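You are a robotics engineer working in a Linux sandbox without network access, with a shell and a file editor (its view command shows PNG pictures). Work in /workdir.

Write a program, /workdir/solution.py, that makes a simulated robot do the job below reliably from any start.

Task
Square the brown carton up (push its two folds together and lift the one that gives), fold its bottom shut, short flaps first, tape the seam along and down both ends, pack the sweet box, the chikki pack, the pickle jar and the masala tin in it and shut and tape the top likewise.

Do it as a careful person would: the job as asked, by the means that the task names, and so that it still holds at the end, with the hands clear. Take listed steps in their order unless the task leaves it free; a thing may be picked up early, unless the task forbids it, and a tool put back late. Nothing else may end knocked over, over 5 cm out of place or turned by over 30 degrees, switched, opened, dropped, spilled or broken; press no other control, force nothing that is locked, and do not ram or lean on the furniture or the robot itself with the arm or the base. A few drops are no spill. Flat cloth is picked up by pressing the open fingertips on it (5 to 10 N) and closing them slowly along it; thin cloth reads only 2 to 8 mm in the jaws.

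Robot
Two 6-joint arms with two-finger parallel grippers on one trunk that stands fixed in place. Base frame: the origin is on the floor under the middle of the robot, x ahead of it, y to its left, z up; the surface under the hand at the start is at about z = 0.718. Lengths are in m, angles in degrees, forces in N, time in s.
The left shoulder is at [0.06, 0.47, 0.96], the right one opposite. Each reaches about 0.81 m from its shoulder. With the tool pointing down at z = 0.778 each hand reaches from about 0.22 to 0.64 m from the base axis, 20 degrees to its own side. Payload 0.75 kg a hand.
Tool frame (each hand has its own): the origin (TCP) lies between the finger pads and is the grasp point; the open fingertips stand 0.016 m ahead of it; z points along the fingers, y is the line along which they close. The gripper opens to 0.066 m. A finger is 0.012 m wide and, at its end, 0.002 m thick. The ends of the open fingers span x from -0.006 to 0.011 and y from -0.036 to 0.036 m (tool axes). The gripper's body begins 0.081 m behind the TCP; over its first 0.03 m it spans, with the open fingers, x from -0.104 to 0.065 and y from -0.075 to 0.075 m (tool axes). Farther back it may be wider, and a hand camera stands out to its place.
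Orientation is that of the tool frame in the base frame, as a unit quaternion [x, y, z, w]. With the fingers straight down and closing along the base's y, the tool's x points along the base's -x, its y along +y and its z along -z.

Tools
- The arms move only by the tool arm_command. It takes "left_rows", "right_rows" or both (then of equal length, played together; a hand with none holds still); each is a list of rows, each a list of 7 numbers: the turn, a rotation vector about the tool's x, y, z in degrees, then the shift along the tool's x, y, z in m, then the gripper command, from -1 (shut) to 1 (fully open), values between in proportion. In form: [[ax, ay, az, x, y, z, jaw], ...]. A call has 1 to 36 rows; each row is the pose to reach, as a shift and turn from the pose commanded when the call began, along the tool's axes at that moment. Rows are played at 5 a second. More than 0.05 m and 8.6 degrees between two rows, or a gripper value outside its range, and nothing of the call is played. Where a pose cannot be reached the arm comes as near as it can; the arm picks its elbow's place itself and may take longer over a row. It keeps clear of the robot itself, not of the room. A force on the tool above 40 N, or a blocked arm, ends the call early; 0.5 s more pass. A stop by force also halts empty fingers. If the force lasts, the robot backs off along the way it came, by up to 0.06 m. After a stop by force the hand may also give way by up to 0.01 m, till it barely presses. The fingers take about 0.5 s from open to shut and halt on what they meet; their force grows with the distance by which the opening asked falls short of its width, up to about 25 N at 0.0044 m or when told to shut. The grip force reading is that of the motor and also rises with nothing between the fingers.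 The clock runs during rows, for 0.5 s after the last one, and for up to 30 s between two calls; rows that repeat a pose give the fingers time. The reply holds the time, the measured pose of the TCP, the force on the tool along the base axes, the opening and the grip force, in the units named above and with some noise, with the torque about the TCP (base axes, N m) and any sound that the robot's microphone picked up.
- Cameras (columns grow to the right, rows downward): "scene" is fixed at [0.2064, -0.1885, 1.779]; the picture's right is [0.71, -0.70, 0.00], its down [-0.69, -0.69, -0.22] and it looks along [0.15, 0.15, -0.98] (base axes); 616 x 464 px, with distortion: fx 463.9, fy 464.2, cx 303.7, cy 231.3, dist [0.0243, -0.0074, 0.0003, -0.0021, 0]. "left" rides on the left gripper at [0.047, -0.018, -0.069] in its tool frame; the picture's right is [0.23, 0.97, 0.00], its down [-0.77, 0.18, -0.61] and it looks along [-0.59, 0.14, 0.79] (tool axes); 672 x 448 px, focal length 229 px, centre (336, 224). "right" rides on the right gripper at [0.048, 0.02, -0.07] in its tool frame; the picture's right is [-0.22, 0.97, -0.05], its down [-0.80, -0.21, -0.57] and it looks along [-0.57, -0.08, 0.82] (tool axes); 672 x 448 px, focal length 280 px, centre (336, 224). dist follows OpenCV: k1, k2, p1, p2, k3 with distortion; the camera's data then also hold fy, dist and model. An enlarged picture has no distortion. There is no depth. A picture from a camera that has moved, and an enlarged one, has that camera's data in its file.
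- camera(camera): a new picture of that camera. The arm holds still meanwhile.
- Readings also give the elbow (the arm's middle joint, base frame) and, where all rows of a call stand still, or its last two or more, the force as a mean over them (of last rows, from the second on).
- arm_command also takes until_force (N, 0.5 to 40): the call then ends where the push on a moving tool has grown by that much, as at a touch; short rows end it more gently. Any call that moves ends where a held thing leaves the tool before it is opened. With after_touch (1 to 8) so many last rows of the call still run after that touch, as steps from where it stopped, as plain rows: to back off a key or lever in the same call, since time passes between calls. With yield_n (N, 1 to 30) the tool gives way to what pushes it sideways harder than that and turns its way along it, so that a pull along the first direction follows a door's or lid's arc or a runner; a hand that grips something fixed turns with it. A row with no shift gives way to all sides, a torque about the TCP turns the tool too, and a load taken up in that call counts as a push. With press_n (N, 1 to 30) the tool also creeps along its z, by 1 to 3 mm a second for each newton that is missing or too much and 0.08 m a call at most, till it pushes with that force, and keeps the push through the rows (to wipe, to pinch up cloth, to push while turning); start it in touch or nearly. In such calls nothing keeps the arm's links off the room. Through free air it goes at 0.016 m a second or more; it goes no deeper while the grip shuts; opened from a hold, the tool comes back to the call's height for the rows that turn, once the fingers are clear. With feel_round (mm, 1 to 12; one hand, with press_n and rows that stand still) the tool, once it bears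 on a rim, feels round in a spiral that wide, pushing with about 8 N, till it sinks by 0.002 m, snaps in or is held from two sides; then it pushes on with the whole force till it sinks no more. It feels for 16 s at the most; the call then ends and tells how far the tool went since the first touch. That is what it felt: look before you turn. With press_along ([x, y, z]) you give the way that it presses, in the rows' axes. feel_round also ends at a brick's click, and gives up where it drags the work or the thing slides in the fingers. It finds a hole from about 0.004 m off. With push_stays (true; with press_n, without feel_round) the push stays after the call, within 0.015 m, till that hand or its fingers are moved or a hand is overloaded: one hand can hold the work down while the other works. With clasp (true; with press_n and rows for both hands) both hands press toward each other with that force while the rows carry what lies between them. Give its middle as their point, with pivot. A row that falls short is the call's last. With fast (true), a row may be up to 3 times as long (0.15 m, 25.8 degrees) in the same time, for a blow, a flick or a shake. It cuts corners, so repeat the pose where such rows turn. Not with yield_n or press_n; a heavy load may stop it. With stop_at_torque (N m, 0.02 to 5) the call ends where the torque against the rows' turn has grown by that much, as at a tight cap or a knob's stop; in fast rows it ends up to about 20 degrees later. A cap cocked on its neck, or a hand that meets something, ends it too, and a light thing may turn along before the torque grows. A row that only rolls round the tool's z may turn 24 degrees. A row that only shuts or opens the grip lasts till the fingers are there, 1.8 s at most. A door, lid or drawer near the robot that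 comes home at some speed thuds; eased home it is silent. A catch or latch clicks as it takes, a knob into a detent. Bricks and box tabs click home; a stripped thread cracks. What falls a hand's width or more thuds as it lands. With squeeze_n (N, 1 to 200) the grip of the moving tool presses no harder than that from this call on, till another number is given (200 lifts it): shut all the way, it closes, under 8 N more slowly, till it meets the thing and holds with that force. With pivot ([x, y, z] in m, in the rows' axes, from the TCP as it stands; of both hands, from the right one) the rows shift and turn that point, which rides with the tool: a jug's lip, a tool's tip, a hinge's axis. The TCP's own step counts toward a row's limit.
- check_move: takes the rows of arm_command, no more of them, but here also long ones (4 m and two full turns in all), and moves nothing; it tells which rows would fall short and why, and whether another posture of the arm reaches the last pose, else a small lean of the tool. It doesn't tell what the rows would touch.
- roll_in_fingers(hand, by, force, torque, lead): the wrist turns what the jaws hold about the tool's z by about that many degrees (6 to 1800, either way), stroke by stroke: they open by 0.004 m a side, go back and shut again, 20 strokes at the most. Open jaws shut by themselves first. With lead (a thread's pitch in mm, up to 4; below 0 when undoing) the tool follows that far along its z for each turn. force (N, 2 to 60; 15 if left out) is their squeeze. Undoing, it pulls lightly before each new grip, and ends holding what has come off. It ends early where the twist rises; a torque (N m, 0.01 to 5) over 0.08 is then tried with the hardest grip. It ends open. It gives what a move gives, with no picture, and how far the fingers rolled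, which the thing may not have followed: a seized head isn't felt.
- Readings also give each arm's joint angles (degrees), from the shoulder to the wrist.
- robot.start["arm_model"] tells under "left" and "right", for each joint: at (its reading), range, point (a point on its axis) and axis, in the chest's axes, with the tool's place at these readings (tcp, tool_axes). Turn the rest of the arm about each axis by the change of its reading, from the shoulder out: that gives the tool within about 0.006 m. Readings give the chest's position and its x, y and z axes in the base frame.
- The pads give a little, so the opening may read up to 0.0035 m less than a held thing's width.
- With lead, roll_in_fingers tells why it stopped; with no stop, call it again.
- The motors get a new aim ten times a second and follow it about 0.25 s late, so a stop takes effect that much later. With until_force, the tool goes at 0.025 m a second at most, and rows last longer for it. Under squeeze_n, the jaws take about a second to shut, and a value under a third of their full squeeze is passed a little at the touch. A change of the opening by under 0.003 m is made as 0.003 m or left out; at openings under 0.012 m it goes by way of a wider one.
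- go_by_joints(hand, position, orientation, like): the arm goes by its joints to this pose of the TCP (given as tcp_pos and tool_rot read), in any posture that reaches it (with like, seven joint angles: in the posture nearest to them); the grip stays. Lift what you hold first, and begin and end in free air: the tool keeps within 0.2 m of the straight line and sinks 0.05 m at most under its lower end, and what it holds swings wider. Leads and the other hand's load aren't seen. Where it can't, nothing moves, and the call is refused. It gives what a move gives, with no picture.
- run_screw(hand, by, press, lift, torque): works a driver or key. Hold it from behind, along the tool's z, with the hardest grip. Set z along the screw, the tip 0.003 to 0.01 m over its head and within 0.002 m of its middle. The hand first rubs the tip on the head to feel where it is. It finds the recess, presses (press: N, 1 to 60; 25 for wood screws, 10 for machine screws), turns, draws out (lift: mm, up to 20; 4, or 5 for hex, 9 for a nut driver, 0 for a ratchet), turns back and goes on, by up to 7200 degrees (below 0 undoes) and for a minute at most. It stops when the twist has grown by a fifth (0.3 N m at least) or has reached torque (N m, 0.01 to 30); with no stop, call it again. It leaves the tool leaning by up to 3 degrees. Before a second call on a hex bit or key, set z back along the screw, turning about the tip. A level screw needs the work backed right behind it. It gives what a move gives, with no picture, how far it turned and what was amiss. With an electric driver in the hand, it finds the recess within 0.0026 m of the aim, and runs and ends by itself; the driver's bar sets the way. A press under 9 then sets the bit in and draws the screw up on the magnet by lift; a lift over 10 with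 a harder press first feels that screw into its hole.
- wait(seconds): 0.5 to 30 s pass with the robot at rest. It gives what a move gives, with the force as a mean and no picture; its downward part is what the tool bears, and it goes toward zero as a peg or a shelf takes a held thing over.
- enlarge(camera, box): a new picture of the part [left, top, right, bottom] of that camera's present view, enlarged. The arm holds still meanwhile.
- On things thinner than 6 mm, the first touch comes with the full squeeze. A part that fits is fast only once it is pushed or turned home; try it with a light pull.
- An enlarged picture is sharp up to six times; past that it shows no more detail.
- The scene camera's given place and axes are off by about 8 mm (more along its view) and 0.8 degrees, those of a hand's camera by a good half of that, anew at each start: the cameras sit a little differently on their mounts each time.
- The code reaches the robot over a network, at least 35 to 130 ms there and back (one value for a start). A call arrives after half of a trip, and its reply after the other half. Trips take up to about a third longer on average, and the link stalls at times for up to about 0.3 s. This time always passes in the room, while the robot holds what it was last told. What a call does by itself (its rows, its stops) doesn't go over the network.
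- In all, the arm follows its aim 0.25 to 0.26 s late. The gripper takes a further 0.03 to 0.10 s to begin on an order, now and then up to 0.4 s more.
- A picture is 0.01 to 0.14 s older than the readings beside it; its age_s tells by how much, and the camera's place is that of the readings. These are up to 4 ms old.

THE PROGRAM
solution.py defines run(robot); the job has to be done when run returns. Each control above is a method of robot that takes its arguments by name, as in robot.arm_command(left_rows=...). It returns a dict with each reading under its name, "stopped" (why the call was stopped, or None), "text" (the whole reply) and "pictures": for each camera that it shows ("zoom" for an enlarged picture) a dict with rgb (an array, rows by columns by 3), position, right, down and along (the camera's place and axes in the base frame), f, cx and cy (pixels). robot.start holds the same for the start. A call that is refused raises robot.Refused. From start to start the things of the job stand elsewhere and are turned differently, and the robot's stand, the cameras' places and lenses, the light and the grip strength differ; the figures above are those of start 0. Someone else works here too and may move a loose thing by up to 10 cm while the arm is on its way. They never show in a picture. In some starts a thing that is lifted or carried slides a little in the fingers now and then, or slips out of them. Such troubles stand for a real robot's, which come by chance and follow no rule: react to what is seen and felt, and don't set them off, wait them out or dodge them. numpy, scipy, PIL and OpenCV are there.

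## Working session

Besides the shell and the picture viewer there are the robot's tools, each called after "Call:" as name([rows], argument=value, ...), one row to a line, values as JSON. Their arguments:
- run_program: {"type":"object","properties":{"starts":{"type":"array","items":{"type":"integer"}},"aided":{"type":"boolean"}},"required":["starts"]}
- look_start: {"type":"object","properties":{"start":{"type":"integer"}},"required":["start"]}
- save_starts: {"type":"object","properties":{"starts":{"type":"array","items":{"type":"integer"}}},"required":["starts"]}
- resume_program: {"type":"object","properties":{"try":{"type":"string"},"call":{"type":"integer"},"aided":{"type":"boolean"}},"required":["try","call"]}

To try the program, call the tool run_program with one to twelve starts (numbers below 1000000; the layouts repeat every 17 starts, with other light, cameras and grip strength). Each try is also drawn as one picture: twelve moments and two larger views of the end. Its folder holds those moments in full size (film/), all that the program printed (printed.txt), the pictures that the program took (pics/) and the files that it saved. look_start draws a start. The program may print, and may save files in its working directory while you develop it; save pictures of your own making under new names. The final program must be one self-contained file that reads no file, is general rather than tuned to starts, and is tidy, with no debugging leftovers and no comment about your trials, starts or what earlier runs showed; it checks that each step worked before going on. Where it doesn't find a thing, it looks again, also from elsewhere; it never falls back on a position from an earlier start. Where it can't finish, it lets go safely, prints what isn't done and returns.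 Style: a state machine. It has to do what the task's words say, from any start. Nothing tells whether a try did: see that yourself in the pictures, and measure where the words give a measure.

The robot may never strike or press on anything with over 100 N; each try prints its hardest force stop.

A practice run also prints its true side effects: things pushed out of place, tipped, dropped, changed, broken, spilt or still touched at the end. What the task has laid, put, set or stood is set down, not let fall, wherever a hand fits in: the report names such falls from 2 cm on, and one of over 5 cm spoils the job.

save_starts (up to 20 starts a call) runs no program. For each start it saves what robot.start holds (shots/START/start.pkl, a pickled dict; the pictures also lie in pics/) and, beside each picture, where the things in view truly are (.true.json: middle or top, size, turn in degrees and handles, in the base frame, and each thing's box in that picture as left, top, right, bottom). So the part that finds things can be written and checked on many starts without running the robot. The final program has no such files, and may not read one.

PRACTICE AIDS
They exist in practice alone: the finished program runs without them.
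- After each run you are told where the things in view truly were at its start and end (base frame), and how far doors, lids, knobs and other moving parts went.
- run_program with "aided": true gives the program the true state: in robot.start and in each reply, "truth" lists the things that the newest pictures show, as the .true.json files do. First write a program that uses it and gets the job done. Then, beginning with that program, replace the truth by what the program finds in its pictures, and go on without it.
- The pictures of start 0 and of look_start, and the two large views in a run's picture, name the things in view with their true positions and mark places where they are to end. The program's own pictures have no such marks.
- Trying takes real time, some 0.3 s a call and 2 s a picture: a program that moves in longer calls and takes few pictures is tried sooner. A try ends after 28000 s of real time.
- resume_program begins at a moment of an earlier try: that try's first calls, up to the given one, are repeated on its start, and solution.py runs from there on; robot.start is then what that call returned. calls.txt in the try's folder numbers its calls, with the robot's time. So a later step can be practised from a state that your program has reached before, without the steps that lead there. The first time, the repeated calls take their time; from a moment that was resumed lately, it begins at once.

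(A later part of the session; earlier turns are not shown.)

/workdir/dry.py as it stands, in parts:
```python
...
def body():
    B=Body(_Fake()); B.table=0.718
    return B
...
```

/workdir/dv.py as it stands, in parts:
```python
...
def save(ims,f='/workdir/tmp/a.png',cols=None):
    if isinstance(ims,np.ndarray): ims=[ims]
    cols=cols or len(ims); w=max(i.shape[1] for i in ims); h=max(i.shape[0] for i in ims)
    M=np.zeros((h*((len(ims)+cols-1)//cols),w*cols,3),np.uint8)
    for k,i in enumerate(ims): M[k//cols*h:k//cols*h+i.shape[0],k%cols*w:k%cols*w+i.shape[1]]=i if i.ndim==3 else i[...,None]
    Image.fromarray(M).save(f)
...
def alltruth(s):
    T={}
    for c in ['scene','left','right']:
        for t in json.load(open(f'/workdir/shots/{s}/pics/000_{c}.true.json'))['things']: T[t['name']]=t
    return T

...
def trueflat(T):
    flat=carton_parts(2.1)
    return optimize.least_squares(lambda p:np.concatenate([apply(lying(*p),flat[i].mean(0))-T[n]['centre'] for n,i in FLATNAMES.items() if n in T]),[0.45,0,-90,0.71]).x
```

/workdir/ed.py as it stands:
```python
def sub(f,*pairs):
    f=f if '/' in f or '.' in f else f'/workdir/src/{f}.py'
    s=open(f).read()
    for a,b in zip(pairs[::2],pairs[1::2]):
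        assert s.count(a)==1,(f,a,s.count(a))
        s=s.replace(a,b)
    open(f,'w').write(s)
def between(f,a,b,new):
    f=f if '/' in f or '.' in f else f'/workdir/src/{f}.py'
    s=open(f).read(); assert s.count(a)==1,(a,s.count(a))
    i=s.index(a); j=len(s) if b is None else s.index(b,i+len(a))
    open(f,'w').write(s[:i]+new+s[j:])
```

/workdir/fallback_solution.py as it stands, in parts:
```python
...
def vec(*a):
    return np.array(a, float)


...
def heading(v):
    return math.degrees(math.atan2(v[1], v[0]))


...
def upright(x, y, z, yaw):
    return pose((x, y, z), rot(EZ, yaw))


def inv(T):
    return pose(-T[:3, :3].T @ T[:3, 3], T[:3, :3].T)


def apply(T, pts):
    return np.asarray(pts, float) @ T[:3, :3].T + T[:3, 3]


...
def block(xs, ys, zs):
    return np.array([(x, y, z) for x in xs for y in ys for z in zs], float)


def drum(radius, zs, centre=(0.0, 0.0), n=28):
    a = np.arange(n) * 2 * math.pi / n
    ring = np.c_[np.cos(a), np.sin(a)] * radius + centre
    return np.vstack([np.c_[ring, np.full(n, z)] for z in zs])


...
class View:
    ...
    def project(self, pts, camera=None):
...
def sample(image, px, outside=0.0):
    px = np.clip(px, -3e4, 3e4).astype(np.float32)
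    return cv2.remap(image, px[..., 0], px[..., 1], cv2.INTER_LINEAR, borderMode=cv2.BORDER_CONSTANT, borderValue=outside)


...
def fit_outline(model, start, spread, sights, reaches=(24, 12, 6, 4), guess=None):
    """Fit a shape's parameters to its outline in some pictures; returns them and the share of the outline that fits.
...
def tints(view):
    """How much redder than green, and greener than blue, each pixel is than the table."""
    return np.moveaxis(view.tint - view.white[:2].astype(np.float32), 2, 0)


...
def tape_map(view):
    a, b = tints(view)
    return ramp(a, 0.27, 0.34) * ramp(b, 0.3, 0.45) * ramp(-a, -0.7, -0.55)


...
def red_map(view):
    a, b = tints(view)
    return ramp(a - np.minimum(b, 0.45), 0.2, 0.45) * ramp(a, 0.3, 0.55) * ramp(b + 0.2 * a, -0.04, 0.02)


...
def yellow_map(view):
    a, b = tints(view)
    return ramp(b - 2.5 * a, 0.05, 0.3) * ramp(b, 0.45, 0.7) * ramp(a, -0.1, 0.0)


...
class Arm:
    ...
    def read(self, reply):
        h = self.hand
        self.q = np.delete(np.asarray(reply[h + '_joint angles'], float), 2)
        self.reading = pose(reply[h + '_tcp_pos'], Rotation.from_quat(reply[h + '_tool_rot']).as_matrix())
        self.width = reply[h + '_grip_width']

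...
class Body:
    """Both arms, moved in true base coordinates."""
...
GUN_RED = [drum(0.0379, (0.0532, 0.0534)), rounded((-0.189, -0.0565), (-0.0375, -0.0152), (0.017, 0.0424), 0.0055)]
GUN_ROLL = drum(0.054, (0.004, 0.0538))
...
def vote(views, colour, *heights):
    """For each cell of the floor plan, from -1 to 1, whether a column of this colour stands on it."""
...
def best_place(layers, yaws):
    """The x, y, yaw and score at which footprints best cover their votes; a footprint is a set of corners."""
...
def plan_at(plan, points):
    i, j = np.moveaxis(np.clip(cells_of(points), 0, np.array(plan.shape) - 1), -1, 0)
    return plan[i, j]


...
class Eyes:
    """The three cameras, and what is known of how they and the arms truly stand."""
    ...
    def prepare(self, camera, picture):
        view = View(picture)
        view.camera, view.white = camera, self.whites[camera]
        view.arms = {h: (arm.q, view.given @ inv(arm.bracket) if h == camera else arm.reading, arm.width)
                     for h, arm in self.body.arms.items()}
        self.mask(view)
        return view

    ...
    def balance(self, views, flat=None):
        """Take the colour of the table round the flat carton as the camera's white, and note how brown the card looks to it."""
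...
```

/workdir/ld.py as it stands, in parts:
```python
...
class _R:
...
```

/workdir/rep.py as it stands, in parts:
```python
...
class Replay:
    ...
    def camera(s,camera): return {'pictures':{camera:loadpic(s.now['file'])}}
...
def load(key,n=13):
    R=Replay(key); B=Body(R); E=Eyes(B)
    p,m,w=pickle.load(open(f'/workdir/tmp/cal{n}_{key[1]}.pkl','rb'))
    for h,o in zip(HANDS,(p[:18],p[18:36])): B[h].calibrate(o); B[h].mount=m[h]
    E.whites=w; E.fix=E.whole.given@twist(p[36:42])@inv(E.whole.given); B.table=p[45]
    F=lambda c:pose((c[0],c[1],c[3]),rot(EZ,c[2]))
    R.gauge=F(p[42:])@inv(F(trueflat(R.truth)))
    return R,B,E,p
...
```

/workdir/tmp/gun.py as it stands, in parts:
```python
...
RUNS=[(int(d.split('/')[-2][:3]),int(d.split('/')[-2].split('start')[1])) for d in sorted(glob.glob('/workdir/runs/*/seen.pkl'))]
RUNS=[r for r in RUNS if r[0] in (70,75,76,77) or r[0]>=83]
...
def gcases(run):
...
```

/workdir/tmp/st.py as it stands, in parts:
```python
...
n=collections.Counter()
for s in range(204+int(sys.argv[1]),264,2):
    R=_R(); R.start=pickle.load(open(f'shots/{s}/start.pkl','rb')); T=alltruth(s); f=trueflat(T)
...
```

```bash
cd /workdir && cat src/vis.py
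```

```text
# ---------------------------------------------------------------- shapes

LONG, WIDE, BOARD, FLAP = 0.22, 0.15, 0.0037, 0.0755
LONG_RIM, SHORT_RIM = 0.0557, 0.0518
ON_FLAPS, ON_BOTTOM = 2 * LONG_RIM + FLAP, 2 * LONG_RIM + 0.0025


def block(xs, ys, zs):
    return np.array([(x, y, z) for x in xs for y in ys for z in zs], float)


def drum(radius, zs, centre=(0.0, 0.0), n=28):
    a = np.arange(n) * 2 * math.pi / n
    ring = np.c_[np.cos(a), np.sin(a)] * radius + centre
    return np.vstack([np.c_[ring, np.full(n, z)] for z in zs])


def rounded(xs, ys, zs, radius):
    core = block(*[(lo + radius, hi - radius) for lo, hi in (xs, ys, zs)])
    return np.vstack([core + np.sign(core - core.mean(0)) * unit(d) * radius for d in block((0, 1), (0, 1), (0, 1))[1:]])


def corners(box):
    return apply(box[0], block((-1, 1), (-1, 1), (-1, 1)) * box[1])


def carton_parts(opening=90.0, top=(0, 0, 0, 0), bottom=(0, 0, 0, 0)):
    """The four walls, four top flaps and four bottom flaps, as corner sets.

    The frame is that of the squared carton: origin in its middle, x along the seam, z to the top.
    The order is +y, +x, -y, -x; the +y wall stays put as the opening angle changes."""
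    rise = vec(cosd(opening), -sind(opening), 0) * WIDE
    a, b = vec(-LONG / 2, WIDE / 2, 0), vec(LONG / 2, WIDE / 2, 0)
    folds = [a, b, b + rise, a + rise, a]
    walls, tops, bottoms = [], [], []
    for i in range(4):
        along = unit(folds[i + 1] - folds[i])
        T = pose((folds[i] + folds[i + 1]) / 2, np.column_stack([along, (-along[1], along[0], 0), EZ]))
        half, rim = ((LONG / 2, LONG_RIM), (WIDE / 2, SHORT_RIM))[i % 2]
        walls.append(apply(T, block((-half - 0.0005, half + 0.0005), (0, BOARD), (-rim, rim))))
        leaf = block((0.003 - half, half - 0.003), (-BOARD / 2, BOARD / 2), (0, FLAP))
        for out, angle, up in ((tops, top[i], 1), (bottoms, bottom[i], -1)):
            out.append(apply(T, (leaf @ rot(EX, angle).T + (0, BOARD / 2, rim)) * (1, 1, up)))
    return walls + tops + bottoms


def lying(x, y, yaw, table):
    """The carton's frame when its +y wall lies on the table with its middle at x, y."""
    return pose((x, y, table + BOARD + WIDE / 2), rot(EZ, yaw) @ rot(EX, -90))


def box_of(part):
    """The pose and half sizes of a block, from its corners."""
    edges = part[[4, 2, 1]] - part[0]
    size = np.linalg.norm(edges, axis=1)
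    return pose(part.mean(0), edges.T / size), size / 2


class Carton:
    """Where the carton is and how it is folded; rim is the height of its rim, or 0 while it lies on its side."""

    def __init__(self, place, opening, rim=0.0, upper=(0, 0, 0, 0), lower=(0, 0, 0, 0)):
        self.state, self.rim = np.r_[place, opening, upper, lower].astype(float), rim
        self.longs_bent = self.shorts_bent = False

    place = property(lambda self: self.state[:3])
    opening = property(lambda self: self.state[3])
    longs = property(lambda self: self.state[4:8:2])
    shorts = property(lambda self: self.state[5:8:2])

    def frame(self, table):
        """Standing: the middle of the rim, x along the seam. Lying: under the lower long wall, x to the fold that gives."""
        x, y, yaw = self.place
        return upright(x, y, table + self.rim, yaw)

    def parts(self, table, state=None):
        x, y, yaw, opening, *flaps = self.state if state is None else state
        parts = np.array(carton_parts(opening, flaps[:4], flaps[4:]))
        if not self.rim:
            return apply(lying(x, y, yaw, table), parts)
        return apply(upright(x, y, table + self.rim - LONG_RIM, yaw), parts - parts[:4].mean((0, 1)))

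    def near(self, place, distance, angle):
        return np.linalg.norm(self.place[:2] - place[:2]) < distance and abs(wrap(self.place[2] - place[2])) < angle


# ---------------------------------------------------------------- pictures

class View:
    """A picture with its camera."""

    def __init__(self, picture):
        self.rgb = np.asarray(picture['rgb']).astype(np.float32)
        self.focal = vec(picture['f'], picture.get('fy', picture['f']))
        self.centre = vec(picture['cx'], picture['cy']) - 0.5
        self.dist = picture.get('dist')
        u, _, vt = np.linalg.svd(np.column_stack([picture[k] for k in ('right', 'down', 'along')]))
        self.given = pose(picture['position'], u @ vt)
        self.pose = self.given
        self.white = vec(0, 0, 1)
        self.hidden = np.zeros(self.rgb.shape[:2], np.uint8)
        logs = np.log(cv2.GaussianBlur(self.rgb, (0, 0), 0.8) + 4.0)
        self.tint = logs[..., :2] - logs[..., 1:]

    def project(self, pts, camera=None):
        c = apply(inv(self.pose if camera is None else camera), pts)
        xy = c[..., :2] / np.maximum(c[..., 2:], 0.004)
        if self.dist is not None:
            k1, k2, p1, p2, k3 = self.dist
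            x, y = xy[..., 0], xy[..., 1]
            r = np.minimum(x * x + y * y, 2.0)
            g = 1 + r * (k1 + r * (k2 + r * k3))
            xy = np.stack([x * g + 2 * p1 * x * y + p2 * (r + 2 * x * x),
                           y * g + p1 * (r + 2 * y * y) + 2 * p2 * x * y], -1)
        return xy * self.focal + self.centre

    def hide(self, part, margin=4):
        """Mark what a convex part covers."""
        pts = (part[:, None, None] + (part[:, None] - part[:, None, None]) * np.linspace(0, 0.5, 12)[:, None]).reshape(-1, 3)
        pts = pts[apply(inv(self.pose), pts)[:, 2] > 0.005]
        if len(pts) > 2:
            hull = cv2.convexHull(np.clip(self.project(pts), -2e4, 2e4).astype(np.int32))
            cv2.fillPoly(self.hidden, [hull], 1)
            cv2.polylines(self.hidden, [hull], True, 1, 2 * margin)

    def hide_balls(self, balls):
        for ball, px, own in zip(balls, self.project(balls[:, :3]), apply(inv(self.pose), balls[:, :3])):
            if own[2] > ball[3] and np.abs(px).max() < 3000:
                cv2.circle(self.hidden, px.astype(int), int(self.focal[0] * ball[3] * np.linalg.norm(own) / own[2] ** 2) + 2, 1, -1)


def sample(image, px, outside=0.0):
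    px = np.clip(px, -3e4, 3e4).astype(np.float32)
    return cv2.remap(image, px[..., 0], px[..., 1], cv2.INTER_LINEAR, borderMode=cv2.BORDER_CONSTANT, borderValue=outside)


def on_edges(parts, ends, t):
    points = np.vstack(parts)
    return points[ends[:, 0]] * (1 - t) + points[ends[:, 1]] * t


def outline(view, parts, camera, spacing=5.0):
    """Points on the outline of convex parts: the two corners they lie between, how far along, pixel and normal."""
    h, w = view.hidden.shape
    back = inv(camera)
    hulls, found, first = [], [], 0
    for k, part in enumerate(parts):
        depth = apply(back, part)[:, 2]
        px = view.project(part, camera)
        ring = cv2.convexHull(px.astype(np.float32), returnPoints=False)[:, 0]
        side = px[np.roll(ring, -1)] - px[ring]
        length = np.linalg.norm(side, axis=1) + 1e-9
        normal = np.c_[side[:, 1], -side[:, 0]] / length[:, None]
        hulls.append((normal, (normal * px[ring]).sum(1)))
        for i, j, n, size in zip(ring, np.roll(ring, -1), normal, length):
            count = min(int(size / spacing + 0.6), 150)
            if count and min(depth[i], depth[j]) > 0.004:
                s = (np.arange(count) + 0.5) / count
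                t = s * depth[i] / (s * depth[i] + (1 - s) * depth[j])
                found.append(np.c_[np.full((count, 3), (k, first + i, first + j)), t, np.tile(n, (count, 1))])
        first += len(part)
    if not found:
        return np.zeros((0, 2), int), np.zeros((0, 1)), np.zeros((0, 2)), np.zeros((0, 2))
    found = np.vstack(found)
    ends, t, normal = found[:, 1:3].astype(int), found[:, 3:4], found[:, 4:]
    px = view.project(on_edges(parts, ends, t), camera)
    keep = (px > 3).all(1) & (px < (w - 4, h - 4)).all(1)
    for k, (n, c) in enumerate(hulls):
        for out in (0.3, 4.0):
            keep &= (found[:, 0] == k) | (((px + out * normal) @ n.T - c).max(1) > 0)
    return ends[keep], t[keep], px[keep], normal[keep]


def find_edges(view, member, px, normal, reach):
    """Along each normal, the place where the thing's colour ends, and whether there is one."""
    band = 4
    steps = np.arange(-reach - band - 1, reach + band + 2)
    line = px[:, None] + steps[None, :, None] * normal[:, None]
    total = np.cumsum(sample(member, line), 1)
    at = np.arange(band + 1, len(steps) - band - 1)
    drop = (total[:, at - 1] - total[:, at - 1 - band] - total[:, at + band] + total[:, at]) / band
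    blocked = ndimage.maximum_filter1d(sample(view.hidden, line, 1), 2 * band + 1, axis=1)[:, at] > 0
    drop[blocked] = 0
    best = np.argmax(drop * (1 - 0.3 * (steps[at] / reach) ** 2), 1)
    rows = np.arange(len(px))
    fine = steps[at][best][:, None] + np.arange(-3.5, 3.6, 0.5)
    colour = sample(view.rgb, px[:, None] + fine[..., None] * normal[:, None])
    change = np.linalg.norm(colour[:, 2:] - colour[:, :-2], axis=2)
    change = np.maximum(change - 0.6 * change.max(1, keepdims=True), 0) + 1e-6
    offset = (fine[:, 1:-1] * change).sum(1) / change.sum(1)
    return px + offset[:, None] * normal, drop[rows, best] > 0.35, ~blocked[:, reach]


def fit_outline(model, start, spread, sights, reaches=(24, 12, 6, 4), guess=None):
    """Fit a shape's parameters to its outline in some pictures; returns them and the share of the outline that fits.

    sights pairs views with colour maps, and model(p) gives the convex parts and the camera's pose for each."""
    start, spread = np.asarray(start, float), np.asarray(spread, float)
    x = np.zeros(len(start)) if guess is None else (guess - start) / spread
    for reach in reaches:
        edges, seen = [], 0
        for (view, member), (parts, camera) in zip(sights, model(start + x * spread)):
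            ends, t, px, normal = outline(view, parts, camera)
            if len(px):
                px, good, open_to_view = find_edges(view, member, px, normal, reach)
                seen += (good | open_to_view).sum()
                ends, t, px, normal = ends[good], t[good], px[good], normal[good]
            edges.append((view, ends, t, px, normal))
        if sum(len(e[1]) for e in edges) < 8:
            return start, 0.0

        def misses(x):
            return np.concatenate([((view.project(on_edges(parts, ends, t), camera) - px) * normal).sum(1)
                                   for (view, ends, t, px, normal), (parts, camera) in zip(edges, model(start + x * spread))])

        x, miss = solve(misses, x, max(0.8, reach / 5))
    return start + x * spread, float((np.abs(miss) < 2.0).sum() / seen)


def solve(misses, x, scale, rounds=3):
    """Robust least squares of misses(x) / scale, with a unit prior on x."""
    for _ in range(rounds):
        r = misses(x)
        J = np.column_stack([(misses(x + 1e-3 * e) - r) / 1e-3 for e in np.eye(len(x))])
        step = np.zeros(len(x))
        for soft in (4, 2, 1, 1):
            weight = 0.25 / (scale ** 2 + ((r + J @ step) / soft) ** 2)
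            step = np.linalg.solve(J.T @ (J * weight[:, None]) + np.eye(len(x)), -J.T @ (weight * r) - x)
        x = x + step
    return x, misses(x)


def ramp(x, lo, hi):
    return np.clip((x - lo) / (hi - lo), 0, 1).astype(np.float32)


def tints(view):
    """How much redder than green, and greener than blue, each pixel is than the table."""
    return np.moveaxis(view.tint - view.white[:2].astype(np.float32), 2, 0)


def filled(view, depth):
    """The patches of a colour with their print filled in, summed over several depths of it, as glints pale it and neighbours mirror it."""
    total = np.zeros(depth.shape, np.float32)
    span = int(0.002 * view.focal[0] / max(view.pose[2, 3] - 0.75, 0.1)) * 2 + 5
    for level, weight in ((0.22, 0.55), (0.4, 0.25), (0.65, 0.25), (0.95, 0.25)):
        patches = cv2.morphologyEx(cv2.medianBlur((depth > level) & (1 - view.hidden), 3), cv2.MORPH_CLOSE, np.ones((span, span)))
        for contour in cv2.findContours(patches, cv2.RETR_EXTERNAL, cv2.CHAIN_APPROX_SIMPLE)[0]:
            cv2.fillPoly(patches, [cv2.convexHull(contour)], 1)
        total += np.maximum(cv2.erode(patches, np.ones((3, 3))), depth > level) * np.float32(weight)
    return total


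def card_map(view):
    a, b = tints(view)
    return ramp((a + b) / view.white[2], 0.4, 0.88) * ramp(b, 0.05, 0.15) * ramp(a, 0.04, 0.12) * ramp(-a, -0.7, -0.55)


def tape_map(view):
    a, b = tints(view)
    return ramp(a, 0.27, 0.34) * ramp(b, 0.3, 0.45) * ramp(-a, -0.7, -0.55)


def roll_map(view):
    """The glossy roll is browner than what lies behind it, and where it glints, still darker."""
    a, b = tints(view)
    return np.clip(1.5 * (a + b), 0, 1.2) - np.log(cv2.GaussianBlur(view.rgb[..., 2], (0, 0), 0.8) + 10)


def red_map(view):
    a, b = tints(view)
    return ramp(a - np.minimum(b, 0.45), 0.2, 0.45) * ramp(a, 0.3, 0.55) * ramp(b + 0.2 * a, -0.04, 0.02)


def pink_map(view):
    a, b = tints(view)
    pure = ndimage.minimum_filter(b + 0.2 * a, 5) < -0.02
    return filled(view, 1.25 * a * (pure & (b < 0.2 * a)))


def blue_map(view):
    a, b = tints(view)
    return filled(view, np.minimum(-a - b, -3 * b))


def yellow_map(view):
    a, b = tints(view)
    return ramp(b - 2.5 * a, 0.05, 0.3) * ramp(b, 0.45, 0.7) * ramp(a, -0.1, 0.0)


def print_map(view):
    """Where the picture is busy with print."""
    light = np.log(view.rgb.mean(2) + 4)
    strokes = cv2.morphologyEx(light, cv2.MORPH_GRADIENT, np.ones((3, 3))) > 0.25
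    return cv2.morphologyEx(strokes.astype(np.float32), cv2.MORPH_CLOSE, cv2.getStructuringElement(cv2.MORPH_ELLIPSE, (25, 25)))
```

```bash
cd /workdir && sed -n 1,66p src/eyes.py && sed -n 184,192p src/eyes.py && sed -n 300,366p src/eyes.py; cat tmp/gunev.py; cat tmp/gunrep.py
```

```text
# ---------------------------------------------------------------- looking

REST = vec(-10, -10, 85, 0, 100, 0)
CELL = 0.004
FLOOR_PLAN = np.stack(np.meshgrid(np.arange(0.1, 1.0, CELL), np.arange(-0.9, 0.8, CELL), indexing='ij'), -1)
WORK_AREA = (np.abs(FLOOR_PLAN - (0.46, -0.08)) < (0.22, 0.52)).all(2)
FLAT = carton_parts(2.1)
ARM_SPREAD = vec(0.004, 0.004, 0.004, 0.3, 0.3, 0.3, 0.6, 0.6, 0.6, 2.5, 2.5, 2.5, 0.001, 0.001, 0.001, 0.4, 0.4, 0.4)
SCENE_SPREAD = vec(0.008, 0.008, 0.02, 0.8, 0.8, 0.8)
HOLD_SPREAD = vec(0.006, 0.001, 0.006, 1.0, 12, 1.0)
GOODS = {'sweet box': vec(0.12, 0.052, 0.036), 'chikki pack': vec(0.089, 0.0495, 0.028),
         'pickle jar': vec(0.0545, 0.0545, 0.0575), 'masala tin': vec(0.052, 0.052, 0.046)}
GUN_RED = [drum(0.0379, (0.0532, 0.0534)), rounded((-0.189, -0.0565), (-0.0375, -0.0152), (0.017, 0.0424), 0.0055)]
GUN_ROLL = drum(0.054, (0.004, 0.0538))
COLOURS = {'chikki pack': blue_map, 'sweet box': pink_map, 'pickle jar': yellow_map}


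def plan_of(view, image, z, outside=0.0, cells=FLOOR_PLAN):
    """A picture laid out on the floor plan, for things at the height z."""
    return sample(image, view.project(np.dstack([cells, np.full(cells.shape[:2], z)])), outside)


def vote(views, colour, *heights):
    """For each cell of the floor plan, from -1 to 1, whether a column of this colour stands on it."""
    total = 0.0
    for view in views:
        signed = (2 * colour(view) - 1) * (1 - view.hidden)
        total = total + np.min([plan_of(view, signed, z) for z in heights], 0)
    return np.clip(total, -1, 1).astype(np.float32)


def best_place(layers, yaws):
    """The x, y, yaw and score at which footprints best cover their votes; a footprint is a set of corners."""
    best = (0.0, 0.0, 0.0, -1.0)
    n = math.ceil(max(np.linalg.norm(shape[:, :2], axis=1).max() for _, shape in layers) / CELL)
    for yaw in yaws:
        score, area = 0.0, 0.0
        for votes, shape in layers:
            stamp = np.zeros((2 * n + 1, 2 * n + 1), np.float32)
            cells = (shape @ rot(EZ, yaw).T)[:, 1::-1] / CELL + n
            cv2.fillPoly(stamp, [cv2.convexHull(cells.round().astype(np.int32))], 1)
            score, area = score + cv2.filter2D(votes, -1, stamp, borderType=cv2.BORDER_CONSTANT), area + stamp.sum()
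        score = cv2.GaussianBlur(score / area, (0, 0), 1)
        if score.max() > best[3]:
            best = (*FLOOR_PLAN.reshape(-1, 2)[score.argmax()], float(yaw), float(score.max()))
    return best


def cells_of(points):
    return ((np.asarray(points)[..., :2] - FLOOR_PLAN[0, 0]) / CELL).round().astype(np.int32)


def plan_at(plan, points):
    i, j = np.moveaxis(np.clip(cells_of(points), 0, np.array(plan.shape) - 1), -1, 0)
    return plan[i, j]


def distance_plan(shapes):
    """For each cell of the floor plan, the distance to the nearest of these convex shapes."""
    free = np.ones(FLOOR_PLAN.shape[:2], np.uint8)
    for shape in shapes:
        cv2.fillPoly(free, [cv2.convexHull(cells_of(shape)[:, ::-1].copy())], 0)
    return ndimage.distance_transform_edt(free) * CELL

    def balance(self, views, flat=None):
        """Take the colour of the table round the flat carton as the camera's white, and note how brown the card looks to it."""
        bare, z = WORK_AREA, self.body.table
        if flat is not None:
            bare = bare & (np.abs((FLOOR_PLAN - flat[:2]) @ rot(EZ, flat[2])[:2, :2] - (WIDE / 2, 0)) > (0.23, 0.17)).any(2)
        table, whole = (np.vstack([plan_of(v, v.tint, z)[area & (plan_of(v, v.hidden, z, 1) == 0)] for v in views]) for area in (bare, WORK_AREA))
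        white = np.median(table, 0)
        self.whites[views[0].camera][:] = *white, np.clip(np.percentile((whole - white).sum(1), 86), 0.34, 0.55)

            score = np.clip(np.nan_to_num(within - beyond), -0.1, 0.1).mean(1)
            if score.max() > best[0]:
                best = (score.max(), shifted(board, shifts[score.argmax()]))
        return best[1] @ pose((0, 0.164, -0.05)), vec(0.215, 0.17, 0.05)

    def find_gun(self, views):
        """The frame of the tape gun as it lies on the table, or None."""
        z = self.body.table
        layers = [(vote(views, lambda v: np.maximum(red_map(v), tape_map(v)), z + 0.053), GUN_ROLL),
                  (vote(views, red_map, z + 0.053), GUN_RED[0]), (vote(views, red_map, z + 0.02, z + 0.04), GUN_RED[1])]
        *start, score = best_place(layers, range(-180, 180, 5))
        p, share = fit_outline(lambda p: [(GUN_RED, inv(upright(p[0], p[1], z, p[2])) @ v.pose) for v in views],
                               start, (0.01, 0.01, 5), [(v, red_map(v)) for v in views], (14, 8, 4))
        return upright(p[0], p[1], z, p[2]) if score > 0.35 and share > 0.5 else None

    def find_good(self, name, view, expected=None, floor=0.0):
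        """The box round one of the goods as it stands at this height over the table; None unless most of it is in sight."""
        z = self.body.table + floor
        top = z + GOODS[name][2]
        view = copy.copy(view)
        view.hidden = view.hidden.copy()
        for part in map(corners, self.body.things['carton']):
            if part[:, 2].max() > top:
                view.hide(np.maximum(part, (-9, -9, top)), 1)
        box = self.find_coloured(name, view, z) if name in COLOURS else self.find_tin(view, expected, top)
        if box:
            lid = apply(box[0], block(*[np.linspace(-0.8, 0.8, 6)] * 2, (1,)) * box[1])
            if sample(view.hidden, view.project(lid[None]), 1).mean() < 0.4:
                return box
        return None

    def find_coloured(self, name, view, z):
        size, member = GOODS[name], COLOURS[name](view)
        shape = coloured_part(name, size) + size[2] / 2 * EZ
        yaws, tall, slides = ((0,), 0.001, (0,)) if size[0] == size[1] else (range(0, 180, 6), 0.025, (0, -0.012, 0.012))
        votes = np.where(self.inside > -0.1, vote([view], lambda _: member / 0.7, z + shape[:, 2].min(), z + shape[:, 2].max()), np.float32(-1))
        x, y, yaw, score = best_place([(votes, shape)], yaws)
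        p, share = max((fit_outline(lambda p: [([shape * p[3] * (1, 1, p[4])], inv(upright(p[0], p[1], z, p[2])) @ view.pose)],
                                    (x + slide * cosd(yaw), y + slide * sind(yaw), yaw, 1, 1), (0.01, 0.01, 6, 0.05, tall), [(view, member)], (16, 9, 5, 4))
                        for slide in slides), key=lambda fit: fit[1] - abs(fit[0][3] - 1))
        size = size * p[3] * (1, 1, p[4])
        return (upright(p[0], p[1], z + size[2] / 2, p[2]), size / 2) if share > 0.5 and score > 0.3 * (1 - share) else None

    def find_tin(self, view, expected, z):
        """The tin's lid has the table's colour: seek a sharp ring round a plain, colourless disc."""
        cells, step = cv2.resize(FLOOR_PLAN[15:190, 100:390], None, fx=2.5, fy=2.5), CELL / 2.5
        gx, gy = np.gradient(np.log(plan_of(view, cv2.GaussianBlur(view.rgb.mean(2), (0, 0), 0.6), z, 0, cells) + 4))
        grain = (gx + 1j * gy) ** 2 / (gx * gx + gy * gy + 0.012 ** 2)
        bare = copy.copy(view)
        bare.hidden = view.hidden | (np.hypot(*tints(view)) > 0.25)
        for name in ('leaflet', 'chikki pack'):
            for box in self.body.things.get(name, ()):
                bare.hide(corners(box))
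        plain = cv2.blur((1.0 - plan_of(bare, bare.hidden, z, 1, cells)) * (np.hypot(gx, gy) < 0.06), (19, 19))
        plain *= cv2.resize(self.inside[15:190, 100:390], None, fx=2.5, fy=2.5) > -0.1
        if expected is not None:
            plain *= 1 + 0.6 * (np.linalg.norm(cells - expected[:2], axis=2) < 0.015)
        round_about = np.add.outer(np.arange(-21, 22), 1j * np.arange(-21, 22)) * step
        best = (0.0,)
        for radius in np.arange(0.0225, 0.029, 0.001):
            ring = np.exp(-((np.abs(round_about) - radius) / 0.0013) ** 2)
            ring = ring / ring.sum() * np.exp(2j * np.angle(round_about))
            score = (cv2.filter2D(grain.real, -1, ring.real) + cv2.filter2D(grain.imag, -1, ring.imag)) * plain
            best = max(best, (score.max(), radius + 0.0005, *cells.reshape(-1, 2)[score.argmax()]))
        tall = GOODS['masala tin'][2]
        return (pose((*best[2:], z - tall / 2)), vec(best[1], best[1], tall / 2)) if best[0] > 0.58 else None

exec(open('/workdir/tmp/gun.py').read())
def err(F,T):
    if F is None: return None
    return round(1000*np.linalg.norm((F-T)[:2,3]),1), round(abs((heading(F[:3,0])-heading(T[:3,0])+180)%360-180),1)
out=[]
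for run in RUNS[int(sys.argv[1])::2]:
    for J,V,r,T in gcases(run):
        hv=[round(1-float(sample(v.hidden,v.project(apply(T,block(np.linspace(-0.18,-0.07,12),(-0.0265,),(0.0424,)))[None]),1).mean()),1) for v in V]
        dv=[round(1-float(sample(v.hidden,v.project(apply(T,GUN_RED[0])[None]),1).mean()),1) for v in V]
        out.append((run,V[0].index,''.join(v.camera[0] for v in V),max(hv),max(dv),err(r,T),err(J.eyes.find_gun(V),T)))
pickle.dump(out,open(f'/workdir/tmp/gunev{sys.argv[1]}.pkl','wb'))
import pickle,numpy as np
D=sum((pickle.load(open(f'/workdir/tmp/gunev{i}.pkl','rb')) for i in (0,1)),[])
for k in (5,6):
    e=np.array([d[k] for d in D if d[k]]); print(len(D),len(e),np.percentile(e,[50,90,99],axis=0).round(1).tolist())
bad=lambda e: e is None or e[0]>8 or e[1]>3
for d in D:
    if (bad(d[5]) or bad(d[6])) and (d[3]>0.3 or d[4]>0.3 or d[5] or d[6]): print(*[x if not isinstance(x,tuple) else tuple(map(float,x)) for x in d])
```

```bash
cd /workdir && export OMP_NUM_THREADS=1 OPENBLAS_NUM_THREADS=1 && sed 's/range(204+int(sys.argv\[1\]),264,2)/range(int(sys.argv[2])+int(sys.argv[1]),int(sys.argv[3]),2)/' tmp/st.py > tmp/st2.py && (timeout 550 python3 tmp/st2.py 0 600 620 > tmp/o0.txt 2>&1 & timeout 550 python3 tmp/st2.py 1 600 620 > tmp/o1.txt 2>&1; wait); cat tmp/o0.txt tmp/o1.txt
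```

```text
602 ['miss masala tin scene', 'miss masala tin left']
604 ['noflat hid0.49']
612 ['miss masala tin scene']
618 ['miss chikki pack right']
[('c', np.int64(1), 0, 1), ('c', np.int64(1), 1, 12), ('m', np.int64(1), 0, 3), ('m', np.int64(1), 1, 8), ('p', np.int64(1), 1, 15), ('s', np.int64(1), 1, 15), ('t', np.int64(1), 1, 3)]
609 ['miss pickle jar scene']
611 ['miss masala tin left']
[('c', np.int64(1), 1, 14), ('m', np.int64(1), 0, 1), ('m', np.int64(1), 1, 12), ('p', np.int64(1), 0, 1), ('p', np.int64(1), 1, 15), ('s', np.int64(1), 1, 15), ('t', np.int64(1), 1, 2)]
```

```bash
cd /workdir && ls shots/602/pics && python3 -c "
from PIL import Image
import glob
W=Image.new('RGB',(616*3,464*2))
for i,s in enumerate((602,604,609,612,618,611)):
    f=glob.glob(f'shots/{s}/pics/*scene.png')[0]
    if s==618: f=glob.glob(f'shots/{s}/pics/*right.png')[0]
    if s==611: f=glob.glob(f'shots/{s}/pics/*left.png')[0]
    W.paste(Image.open(f),(616*(i%3),464*(i//3)))
W.save('tmp/a.png')
"
```

```text
000_left.json
000_left.png
000_left.true.json
000_right.json
000_right.png
000_right.true.json
000_scene.json
000_scene.png
000_scene.true.json
```

View /workdir/tmp/a.png

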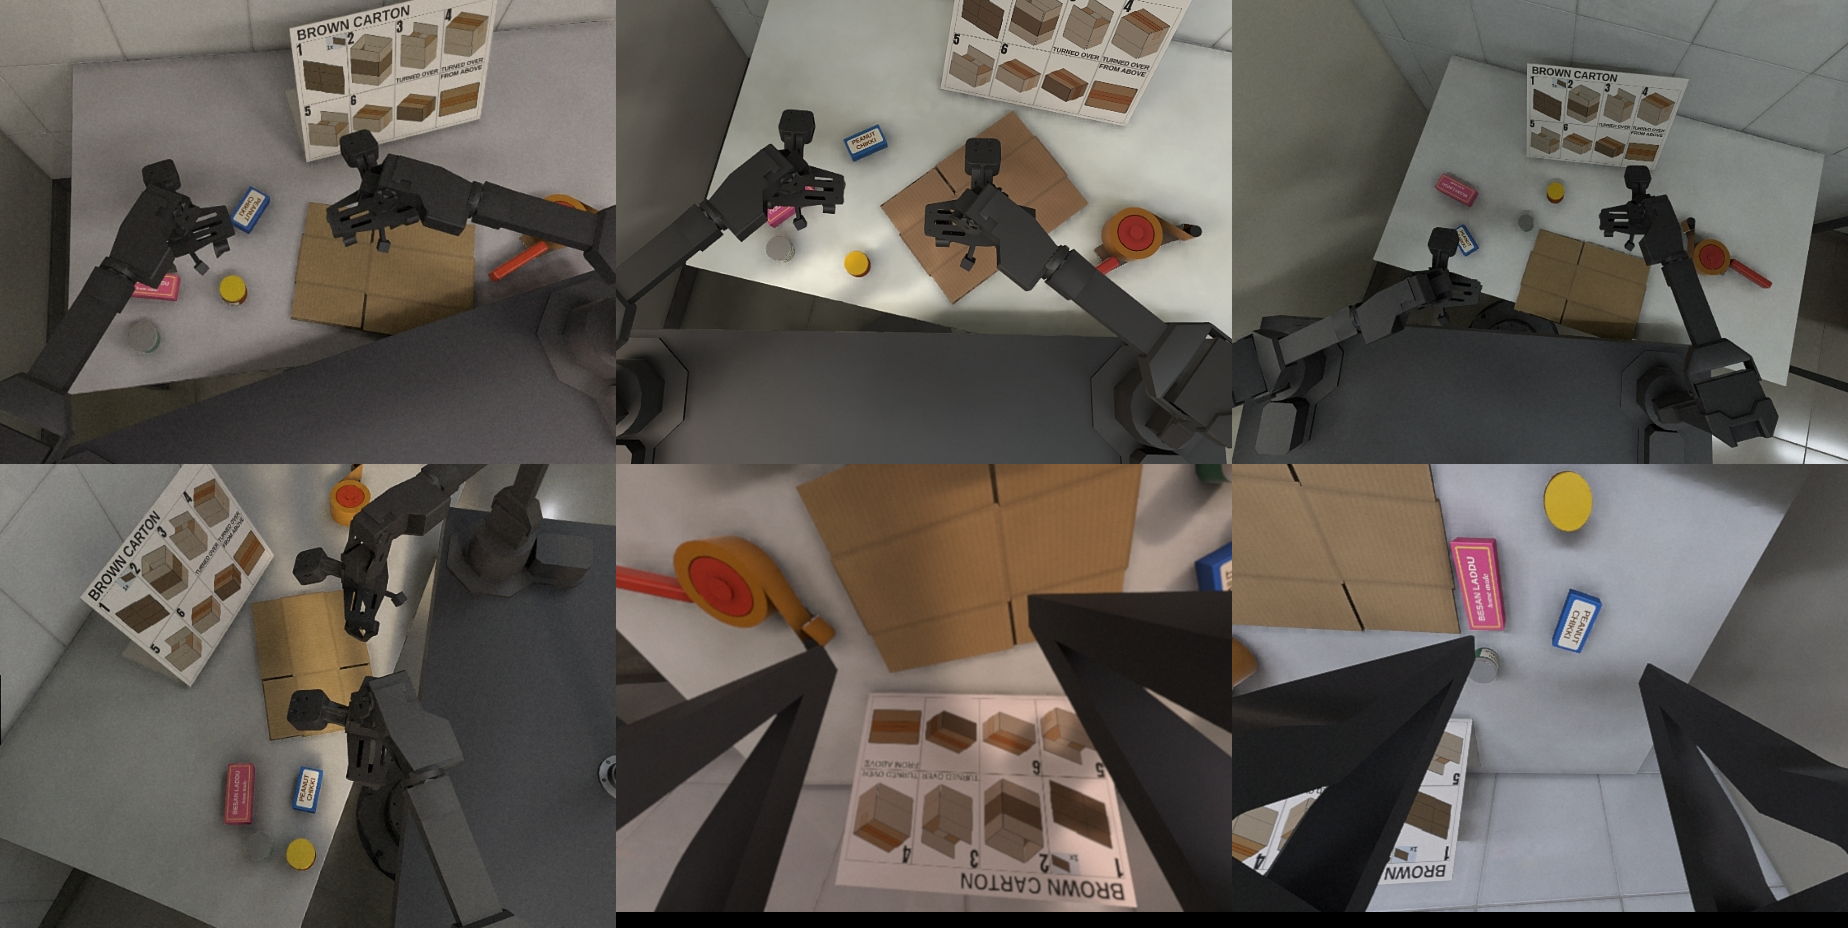

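```bash
cd /workdir && export OMP_NUM_THREADS=1 OPENBLAS_NUM_THREADS=1 && cat > tmp/marg.py <<'EOF'
exec(open('ld.py').read())
import os
rows=[]
for s in [*range(204,264),*range(600,620)][int(sys.argv[1])::2]:
    R=_R(); R.start=pickle.load(open(f'shots/{s}/start.pkl','rb')); T=alltruth(s); f=trueflat(T)
    B=Body(R); E=Eyes(B); V={c:E.prepare(c,p) for c,p in R.start['pictures'].items()}
    B.table=f[3]
    for c in V: E.balance([V[c]],f)
    t=next((t for k,t in T.items() if TRUE_NAMES['pickle jar'] in k and 'foot_top_z' in t),None)
    if t is None: continue
    for c,v in V.items():
        P=vec(*t['centre'][:2],t['foot_top_z'][1])
        px=v.project(P[None])[0]
        h,w=v.hidden.shape
        if not(20<px[0]<w-20 and 20<px[1]<h-20): continue
        x,y=px.astype(int)
        if v.hidden[y-15:y+15,x-15:x+15].any(): continue
        a,b=tints(v)
        sl=(slice(max(y-35,0),y+35),slice(max(x-35,0),x+35))
        q=cv2.erode((b-2*np.abs(a))[sl],np.ones((5,5)))
        i=np.unravel_index(q.argmax(),q.shape)
        rows.append((s,c,round(float(a[sl][i]),2),round(float(b[sl][i]),2),round(float(yellow_map(v)[sl][i]),2)))
pickle.dump(rows,open(f'tmp/marg{sys.argv[1]}.pkl','wb'))
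EOF
(python3 tmp/marg.py 0 & python3 tmp/marg.py 1; wait); python3 -c "
import pickle,numpy as np
R=sum((pickle.load(open(f'tmp/marg{i}.pkl','rb')) for i in (0,1)),[])
A=np.array([r[2:] for r in R]); print(len(R),np.percentile(A,[0,2,10,50,90,98,100],axis=0).round(2))
print([r for r in R if r[4]<1 or r[0]==609])
"
```

```text
120 [[0.09 1.03 1.  ]
 [0.12 1.08 1.  ]
 [0.16 1.21 1.  ]
 [0.2  1.54 1.  ]
 [0.24 2.16 1.  ]
 [0.26 2.64 1.  ]
 [0.27 3.18 1.  ]]
[(609, 'scene', 0.21, 1.58, 1.0)]
```

```bash
cd /workdir && cat tmp/gun.py; grep -n "find_gun" src/*.py; grep -n "def seek\|def see_gun\|def take_gun\|def pick_gun\|def gun" src/job.py
```

```text
exec(open('/workdir/ld.py').read())
import glob
RUNS=[(int(d.split('/')[-2][:3]),int(d.split('/')[-2].split('start')[1])) for d in sorted(glob.glob('/workdir/runs/*/seen.pkl'))]
RUNS=[r for r in RUNS if r[0] in (70,75,76,77) or r[0]>=83]
RUNS=list({r[1]:r for r in RUNS}.values())
def gcases(run):
    try: J=mark(run,1)[0]
    except Exception as e: return
    last={}
    for c,st,(a,r,table,gauge,truth,fresh,tools) in seen(run,'spot'):
        name,views,before=a
        if name!=GUN or len(views)>3: continue
        t=next((t for n,t in truth.items() if TRUE_NAMES[name] in n and 'foot_top_z' in t),None)
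        if t is None or t['tilt']>3 or t['foot_top_z'][0]>0.735: continue
        T=gauge@upright(*t['centre'],t['yaw'])@pose((0.0365,0.0087,0)); T[2,3]=table
        V=[view(run,i) for i in views]
        key=(tuple(np.round(T[:2,3],2)),tuple(np.round(V[0].pose[:3,3],2)),tuple(V[0].centre.round()))
        if key in last: continue
        last[key]=1; J.body.table=table
        yield J,V,r,T
src/eyes.py:305:    def find_gun(self, views):
src/job.py:58:            frame = self.eyes.find_gun(views)
71:    def seek(self, names, hands=HANDS):
247:    def gun_handy(self, frame, zone, margin):
309:def gun_at(x, z, pitch):
720:    def take_gun(self):
```

```bash
cd /workdir && sed -n 48,100p src/job.py; sed -n 716,775p src/job.py; export OMP_NUM_THREADS=1 OPENBLAS_NUM_THREADS=1; cat > tmp/gunev2.py <<'EOF'
exec(open('/workdir/tmp/gun.py').read())
def err(F,T):
    if F is None: return None
    return round(1000*np.linalg.norm((F-T)[:2,3]),1), round(abs((heading(F[:3,0])-heading(T[:3,0])+180)%360-180),1)
out=[]
for run in RUNS[int(sys.argv[1])::2]:
    for J,views,r,T in gcases(run):
        z=J.body.table
        layers = [(vote(views, lambda v: np.maximum(red_map(v), tape_map(v)), z + 0.053), GUN_ROLL),
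                  (vote(views, red_map, z + 0.053), GUN_RED[0]), (vote(views, red_map, z + 0.02, z + 0.04), GUN_RED[1])]
        *start, score = best_place(layers, range(-180, 180, 5))
        p, share = fit_outline(lambda p: [(GUN_RED, inv(upright(p[0], p[1], z, p[2])) @ v.pose) for v in views],
                               start, (0.01, 0.01, 5), [(v, red_map(v)) for v in views], (14, 8, 4))
        F=upright(p[0], p[1], z, p[2])
        spine=apply(F,block(np.linspace(-0.18,-0.07,12),(-0.0265,),(0.035,)))
        hv=np.max([sample(red_map(v)*(1-v.hidden),v.project(spine[None]))[0] for v in views],0).mean()
        hv2=plan_at(layers[2][0],spine).mean()
        out.append((run,views[0].index,''.join(v.camera[0] for v in views),round(score,2),round(share,2),round(float(hv),2),round(float(hv2),2),err(F,T)))
pickle.dump(out,open(f'/workdir/tmp/gunev2_{sys.argv[1]}.pkl','wb'))
EOF
(python3 tmp/gunev2.py 0 & python3 tmp/gunev2.py 1; wait); python3 -c "
import pickle,numpy as np
D=sum((pickle.load(open(f'tmp/gunev2_{i}.pkl','rb')) for i in (0,1)),[])
print(len(D))
for d in D:
    e=d[7]
    if d[3]>0.25 and (e[0]>8 or e[1]>3 or d[3]<0.4 or d[4]<0.6 or d[5]<0.4): print(*d[:7],*map(float,e))
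"
```

```text
        self.body.things[name] = [box_of(shape) for shape in self.shapes(name, frame)]

    def clear_of(self, skip):
        """The floor plan's distances from all things but these."""
        return distance_plan([corners(box) for name, boxes in self.body.things.items() if name not in skip for box in boxes])

    def spot(self, name, *views, rough=False):
        """Note where these views show a thing; whether they do. A rough look only overrules what is plainly out of date."""
        before = self.frames.get(name)
        if name == GUN:
            frame = self.eyes.find_gun(views)
        else:
            frame, half = self.eyes.find_good(name, views[0], None if before is None else before[:3, 3]) or (None, None)
            if frame is not None:
                self.halves[name] = (half + self.halves.get(name, half)) / 2
                if before is not None and is_round(name):
                    frame[:3, :3] = before[:3, :3]
                elif before is not None and frame[:3, 0] @ before[:3, 0] < 0:
                    frame = frame @ upright(0, 0, 0, 180)
        if frame is not None and (before is None or not rough or apart(before, frame, 0.025, 12)):
            self.note(name, frame)
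        return frame is not None

    def seek(self, names, hands=HANDS):
        """Find things anew, beginning where each was last seen; these hands may move for it."""
        spots = [vec(*xy, self.body.table) for xy in SEARCH_SPOTS]
        while names:
            sought = names[0]
            first = self.frames[sought][:3, 3] if sought in self.frames else vec(0.45, -0.5 if sought == GUN else 0.2, self.body.table)
            for view in self.eyes.search(hands, sorted([first, *spots], key=lambda at: np.linalg.norm(at - first))):
                names = [name for name in names if not self.spot(name, view, rough=True)]
                if sought not in names:
                    break
            else:
                raise Trouble(f'the {sought} is not to be found')

    def reach_for(self, name, hand, hold, opening=OPEN):
        """Put the open fingers round a thing, looking on the way whether it is still there."""
        body = self.body

        def look():
            before = self.frames[name]
            if not self.spot(name, self.eyes.shot(hand), *([self.eyes.shot('scene')] if name == GUN else [])):
                self.seek([name], [hand])
            if apart(before, self.frames[name], 0.012, 6):
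                raise Trouble(f'the {name} has been moved')
            return self.frames[name] @ hold

        T = self.frames[name] @ hold
        body.grip(opening, hand)
        body.travel(hand, raised(T, 0.1) if name == GUN else hover(T, body.table), [raised(T, 0.05), T])
        T = look()
        body.travel(hand, raised(T, 0.045), [T])
        return self.take_gun

    # -- taping

    def take_gun(self):
        self.bench.make_gun_handy(STANDING_ZONE)
        self.bench.take(GUN, 'right', GUN_GRASP)
        return self.tape

    def roll(self, x, z, pitch, push=(0, 0), **options):
        """Bring the gun's roller to x, z (mm) in the rim's frame, pushing along these two axes."""
        K, hold = self.frame, self.bench.hold
        self.body.bear('right', K[:3, :3] @ (push[0], 0, push[1]), apply(inv(hold), ROLLER))
        self.body.move(right=K @ gun_at(x, z, pitch) @ hold, speed=0.02 if any(push) else 0.05, spin=20, **options)

    def lay(self, stations, push):
        """Roll along one face. The tape is heard to unwind; where it is not, or the roller catches, aim anew and press harder."""
        body, arm, silent = self.body, self.body['right'], 1
        for index, (x, z, pitch) in enumerate(stations):
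            for attempt in range(2 if self.patching else 3):
                body.sounds = ''
                if attempt or not index:
                    off = vec(x, z) - 6 * unit(push)
                    self.roll(*off, pitch)
                    self.bench.check_hold()
                    self.roll(*off, pitch, settle=0.0015)
                self.roll(x, z, pitch, np.multiply(push, 1 + 0.15 * attempt))
                if 'rip' not in body.sounds:
                    self.roll(x, z, pitch, np.multiply(push, 1.25 + 0.15 * attempt))
                silent = 0 if 'rip' in body.sounds else silent + 1
                rolls_freely = push[0] == 0 and np.linalg.norm((arm.tool - arm.aim)[:2, 3]) < 0.009
                if silent <= rolls_freely:
                    break

    def tape(self):
        """Up the far end, along the seam and down the near end, where tilting the gun cuts the tape."""
        body, K = self.body, self.frame
        body.travel('right', K @ gun_at(150, 60, 20) @ self.bench.hold,
                    [K @ gun_at(*step) @ self.bench.hold for step in ((140, -45, 42), (104, 14, 33), (-104, 14, 22), (-126, -46, -12))])
        self.roll(150, 10, 25)
        self.roll(145, -42, 42)
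        self.bench.check_hold()
        self.lay([(126, -42, 42), (126, -21, 41), (126, -2, 38)], (-11, 0))
        for step in ((136, -2, 38), (132, 26, 30), (104, 26, 33)):
            self.roll(*step)
        self.keep_track()
        seam = [(x, 14, min(33, 29 + x / 15)) for x in np.linspace(101, -107, 11)]
        self.lay(seam[:4], (0, -8))
        body.bear('left')
        body.move(left=[K @ on_seam(-30, -5, 15, 25), K @ on_seam(-30, 50, 15, 30)], speed=0.04)
        body.bear('left', -10 * EZ)
        body.move(left=K @ on_seam(-30, 50, 2, 35), speed=0.03)
        self.lay(seam[4:], (0, -8))
        self.roll(-106, 26, 20)
        self.keep_track()
        for step in ((-136, 26, -10), (-136, -10, -20)):
            self.roll(*step)
        self.lay([(-126, -11, -20), (-126, -32, -14), (-126, -48, -10)], (8, 0))
        body.sounds = ''
        for pitch in range(-10, 31, 5):
283
(83, 523) 37 r 0.44 1.0 0.0 0.0 1.7 23.1
(76, 222) 40 rs 0.39 0.87 0.75 0.75 1.6 0.8
(77, 313) 181 rs 0.37 0.75 1.0 1.0 1.7 1.2
(83, 517) 35 rs 0.59 0.56 1.0 1.0 2.5 0.9
(83, 517) 37 rs 0.59 0.55 0.92 0.92 3.2 1.2
(83, 517) 39 rs 0.57 0.45 1.0 0.83 2.8 1.0
```

```bash
cd /workdir && export OMP_NUM_THREADS=1 OPENBLAS_NUM_THREADS=1 && python3 -c "
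import pickle,numpy as np
D=sum((pickle.load(open(f'tmp/gunev2_{i}.pkl','rb')) for i in (0,1)),[])
print(sorted(d[6] for d in D if d[3]>0.25)[:8])
print([(d[3],d[4],d[6],float(d[7][0])) for d in D if d[3]<=0.25 and d[6]>0.1])
exec(open('ed.py').read())
sub('eyes','''        return upright(p[0], p[1], z, p[2]) if score > 0.35 and share > 0.5 else None''','''        frame = upright(p[0], p[1], z, p[2])
        handle_seen = plan_at(layers[2][0], apply(frame, GUN_SPINE)).mean() > 0.15
        return frame if score > 0.3 and share > 0.4 and handle_seen else None''',
'''GUN_ROLL = drum(0.054, (0.004, 0.0538))
''','''GUN_ROLL = drum(0.054, (0.004, 0.0538))
GUN_SPINE = block(np.linspace(-0.18, -0.07, 12), (-0.0265,), (0.0,))
''')
" && ./build.sh && cp solution.py fallback_solution.py && timeout 560 python3 sim.py "[9,11]" 2>&1 | tail -8
```

```text
[0.0, 0.55, 0.55, 0.58, 0.58, 0.58, 0.58, 0.58]
[]
2177 lines, longest 165 31 over 140
(9, None) 955s drags 1 pack 5 sL0 cL30 pL0 mL0 tR0 tR0
(11, None) 953s drags 1 pack 5 cL0 pL0 mL0 tR0 tR0
slack elbow |q5| platform leaflet arm
('tape', 'right') [ 21.2  56.   44.8  28.4  10.4 -10.4]
('tape', 'left') [ 30.2  78.4  51.3 155.9 336.3 -11.4]
('tape2', 'right') [ 21.2  65.1  34.9   8.7  10.7 -10.4]
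('tape2', 'left') [ 19.2  72.8  57.1 152.1 270.2 -11.4]
```

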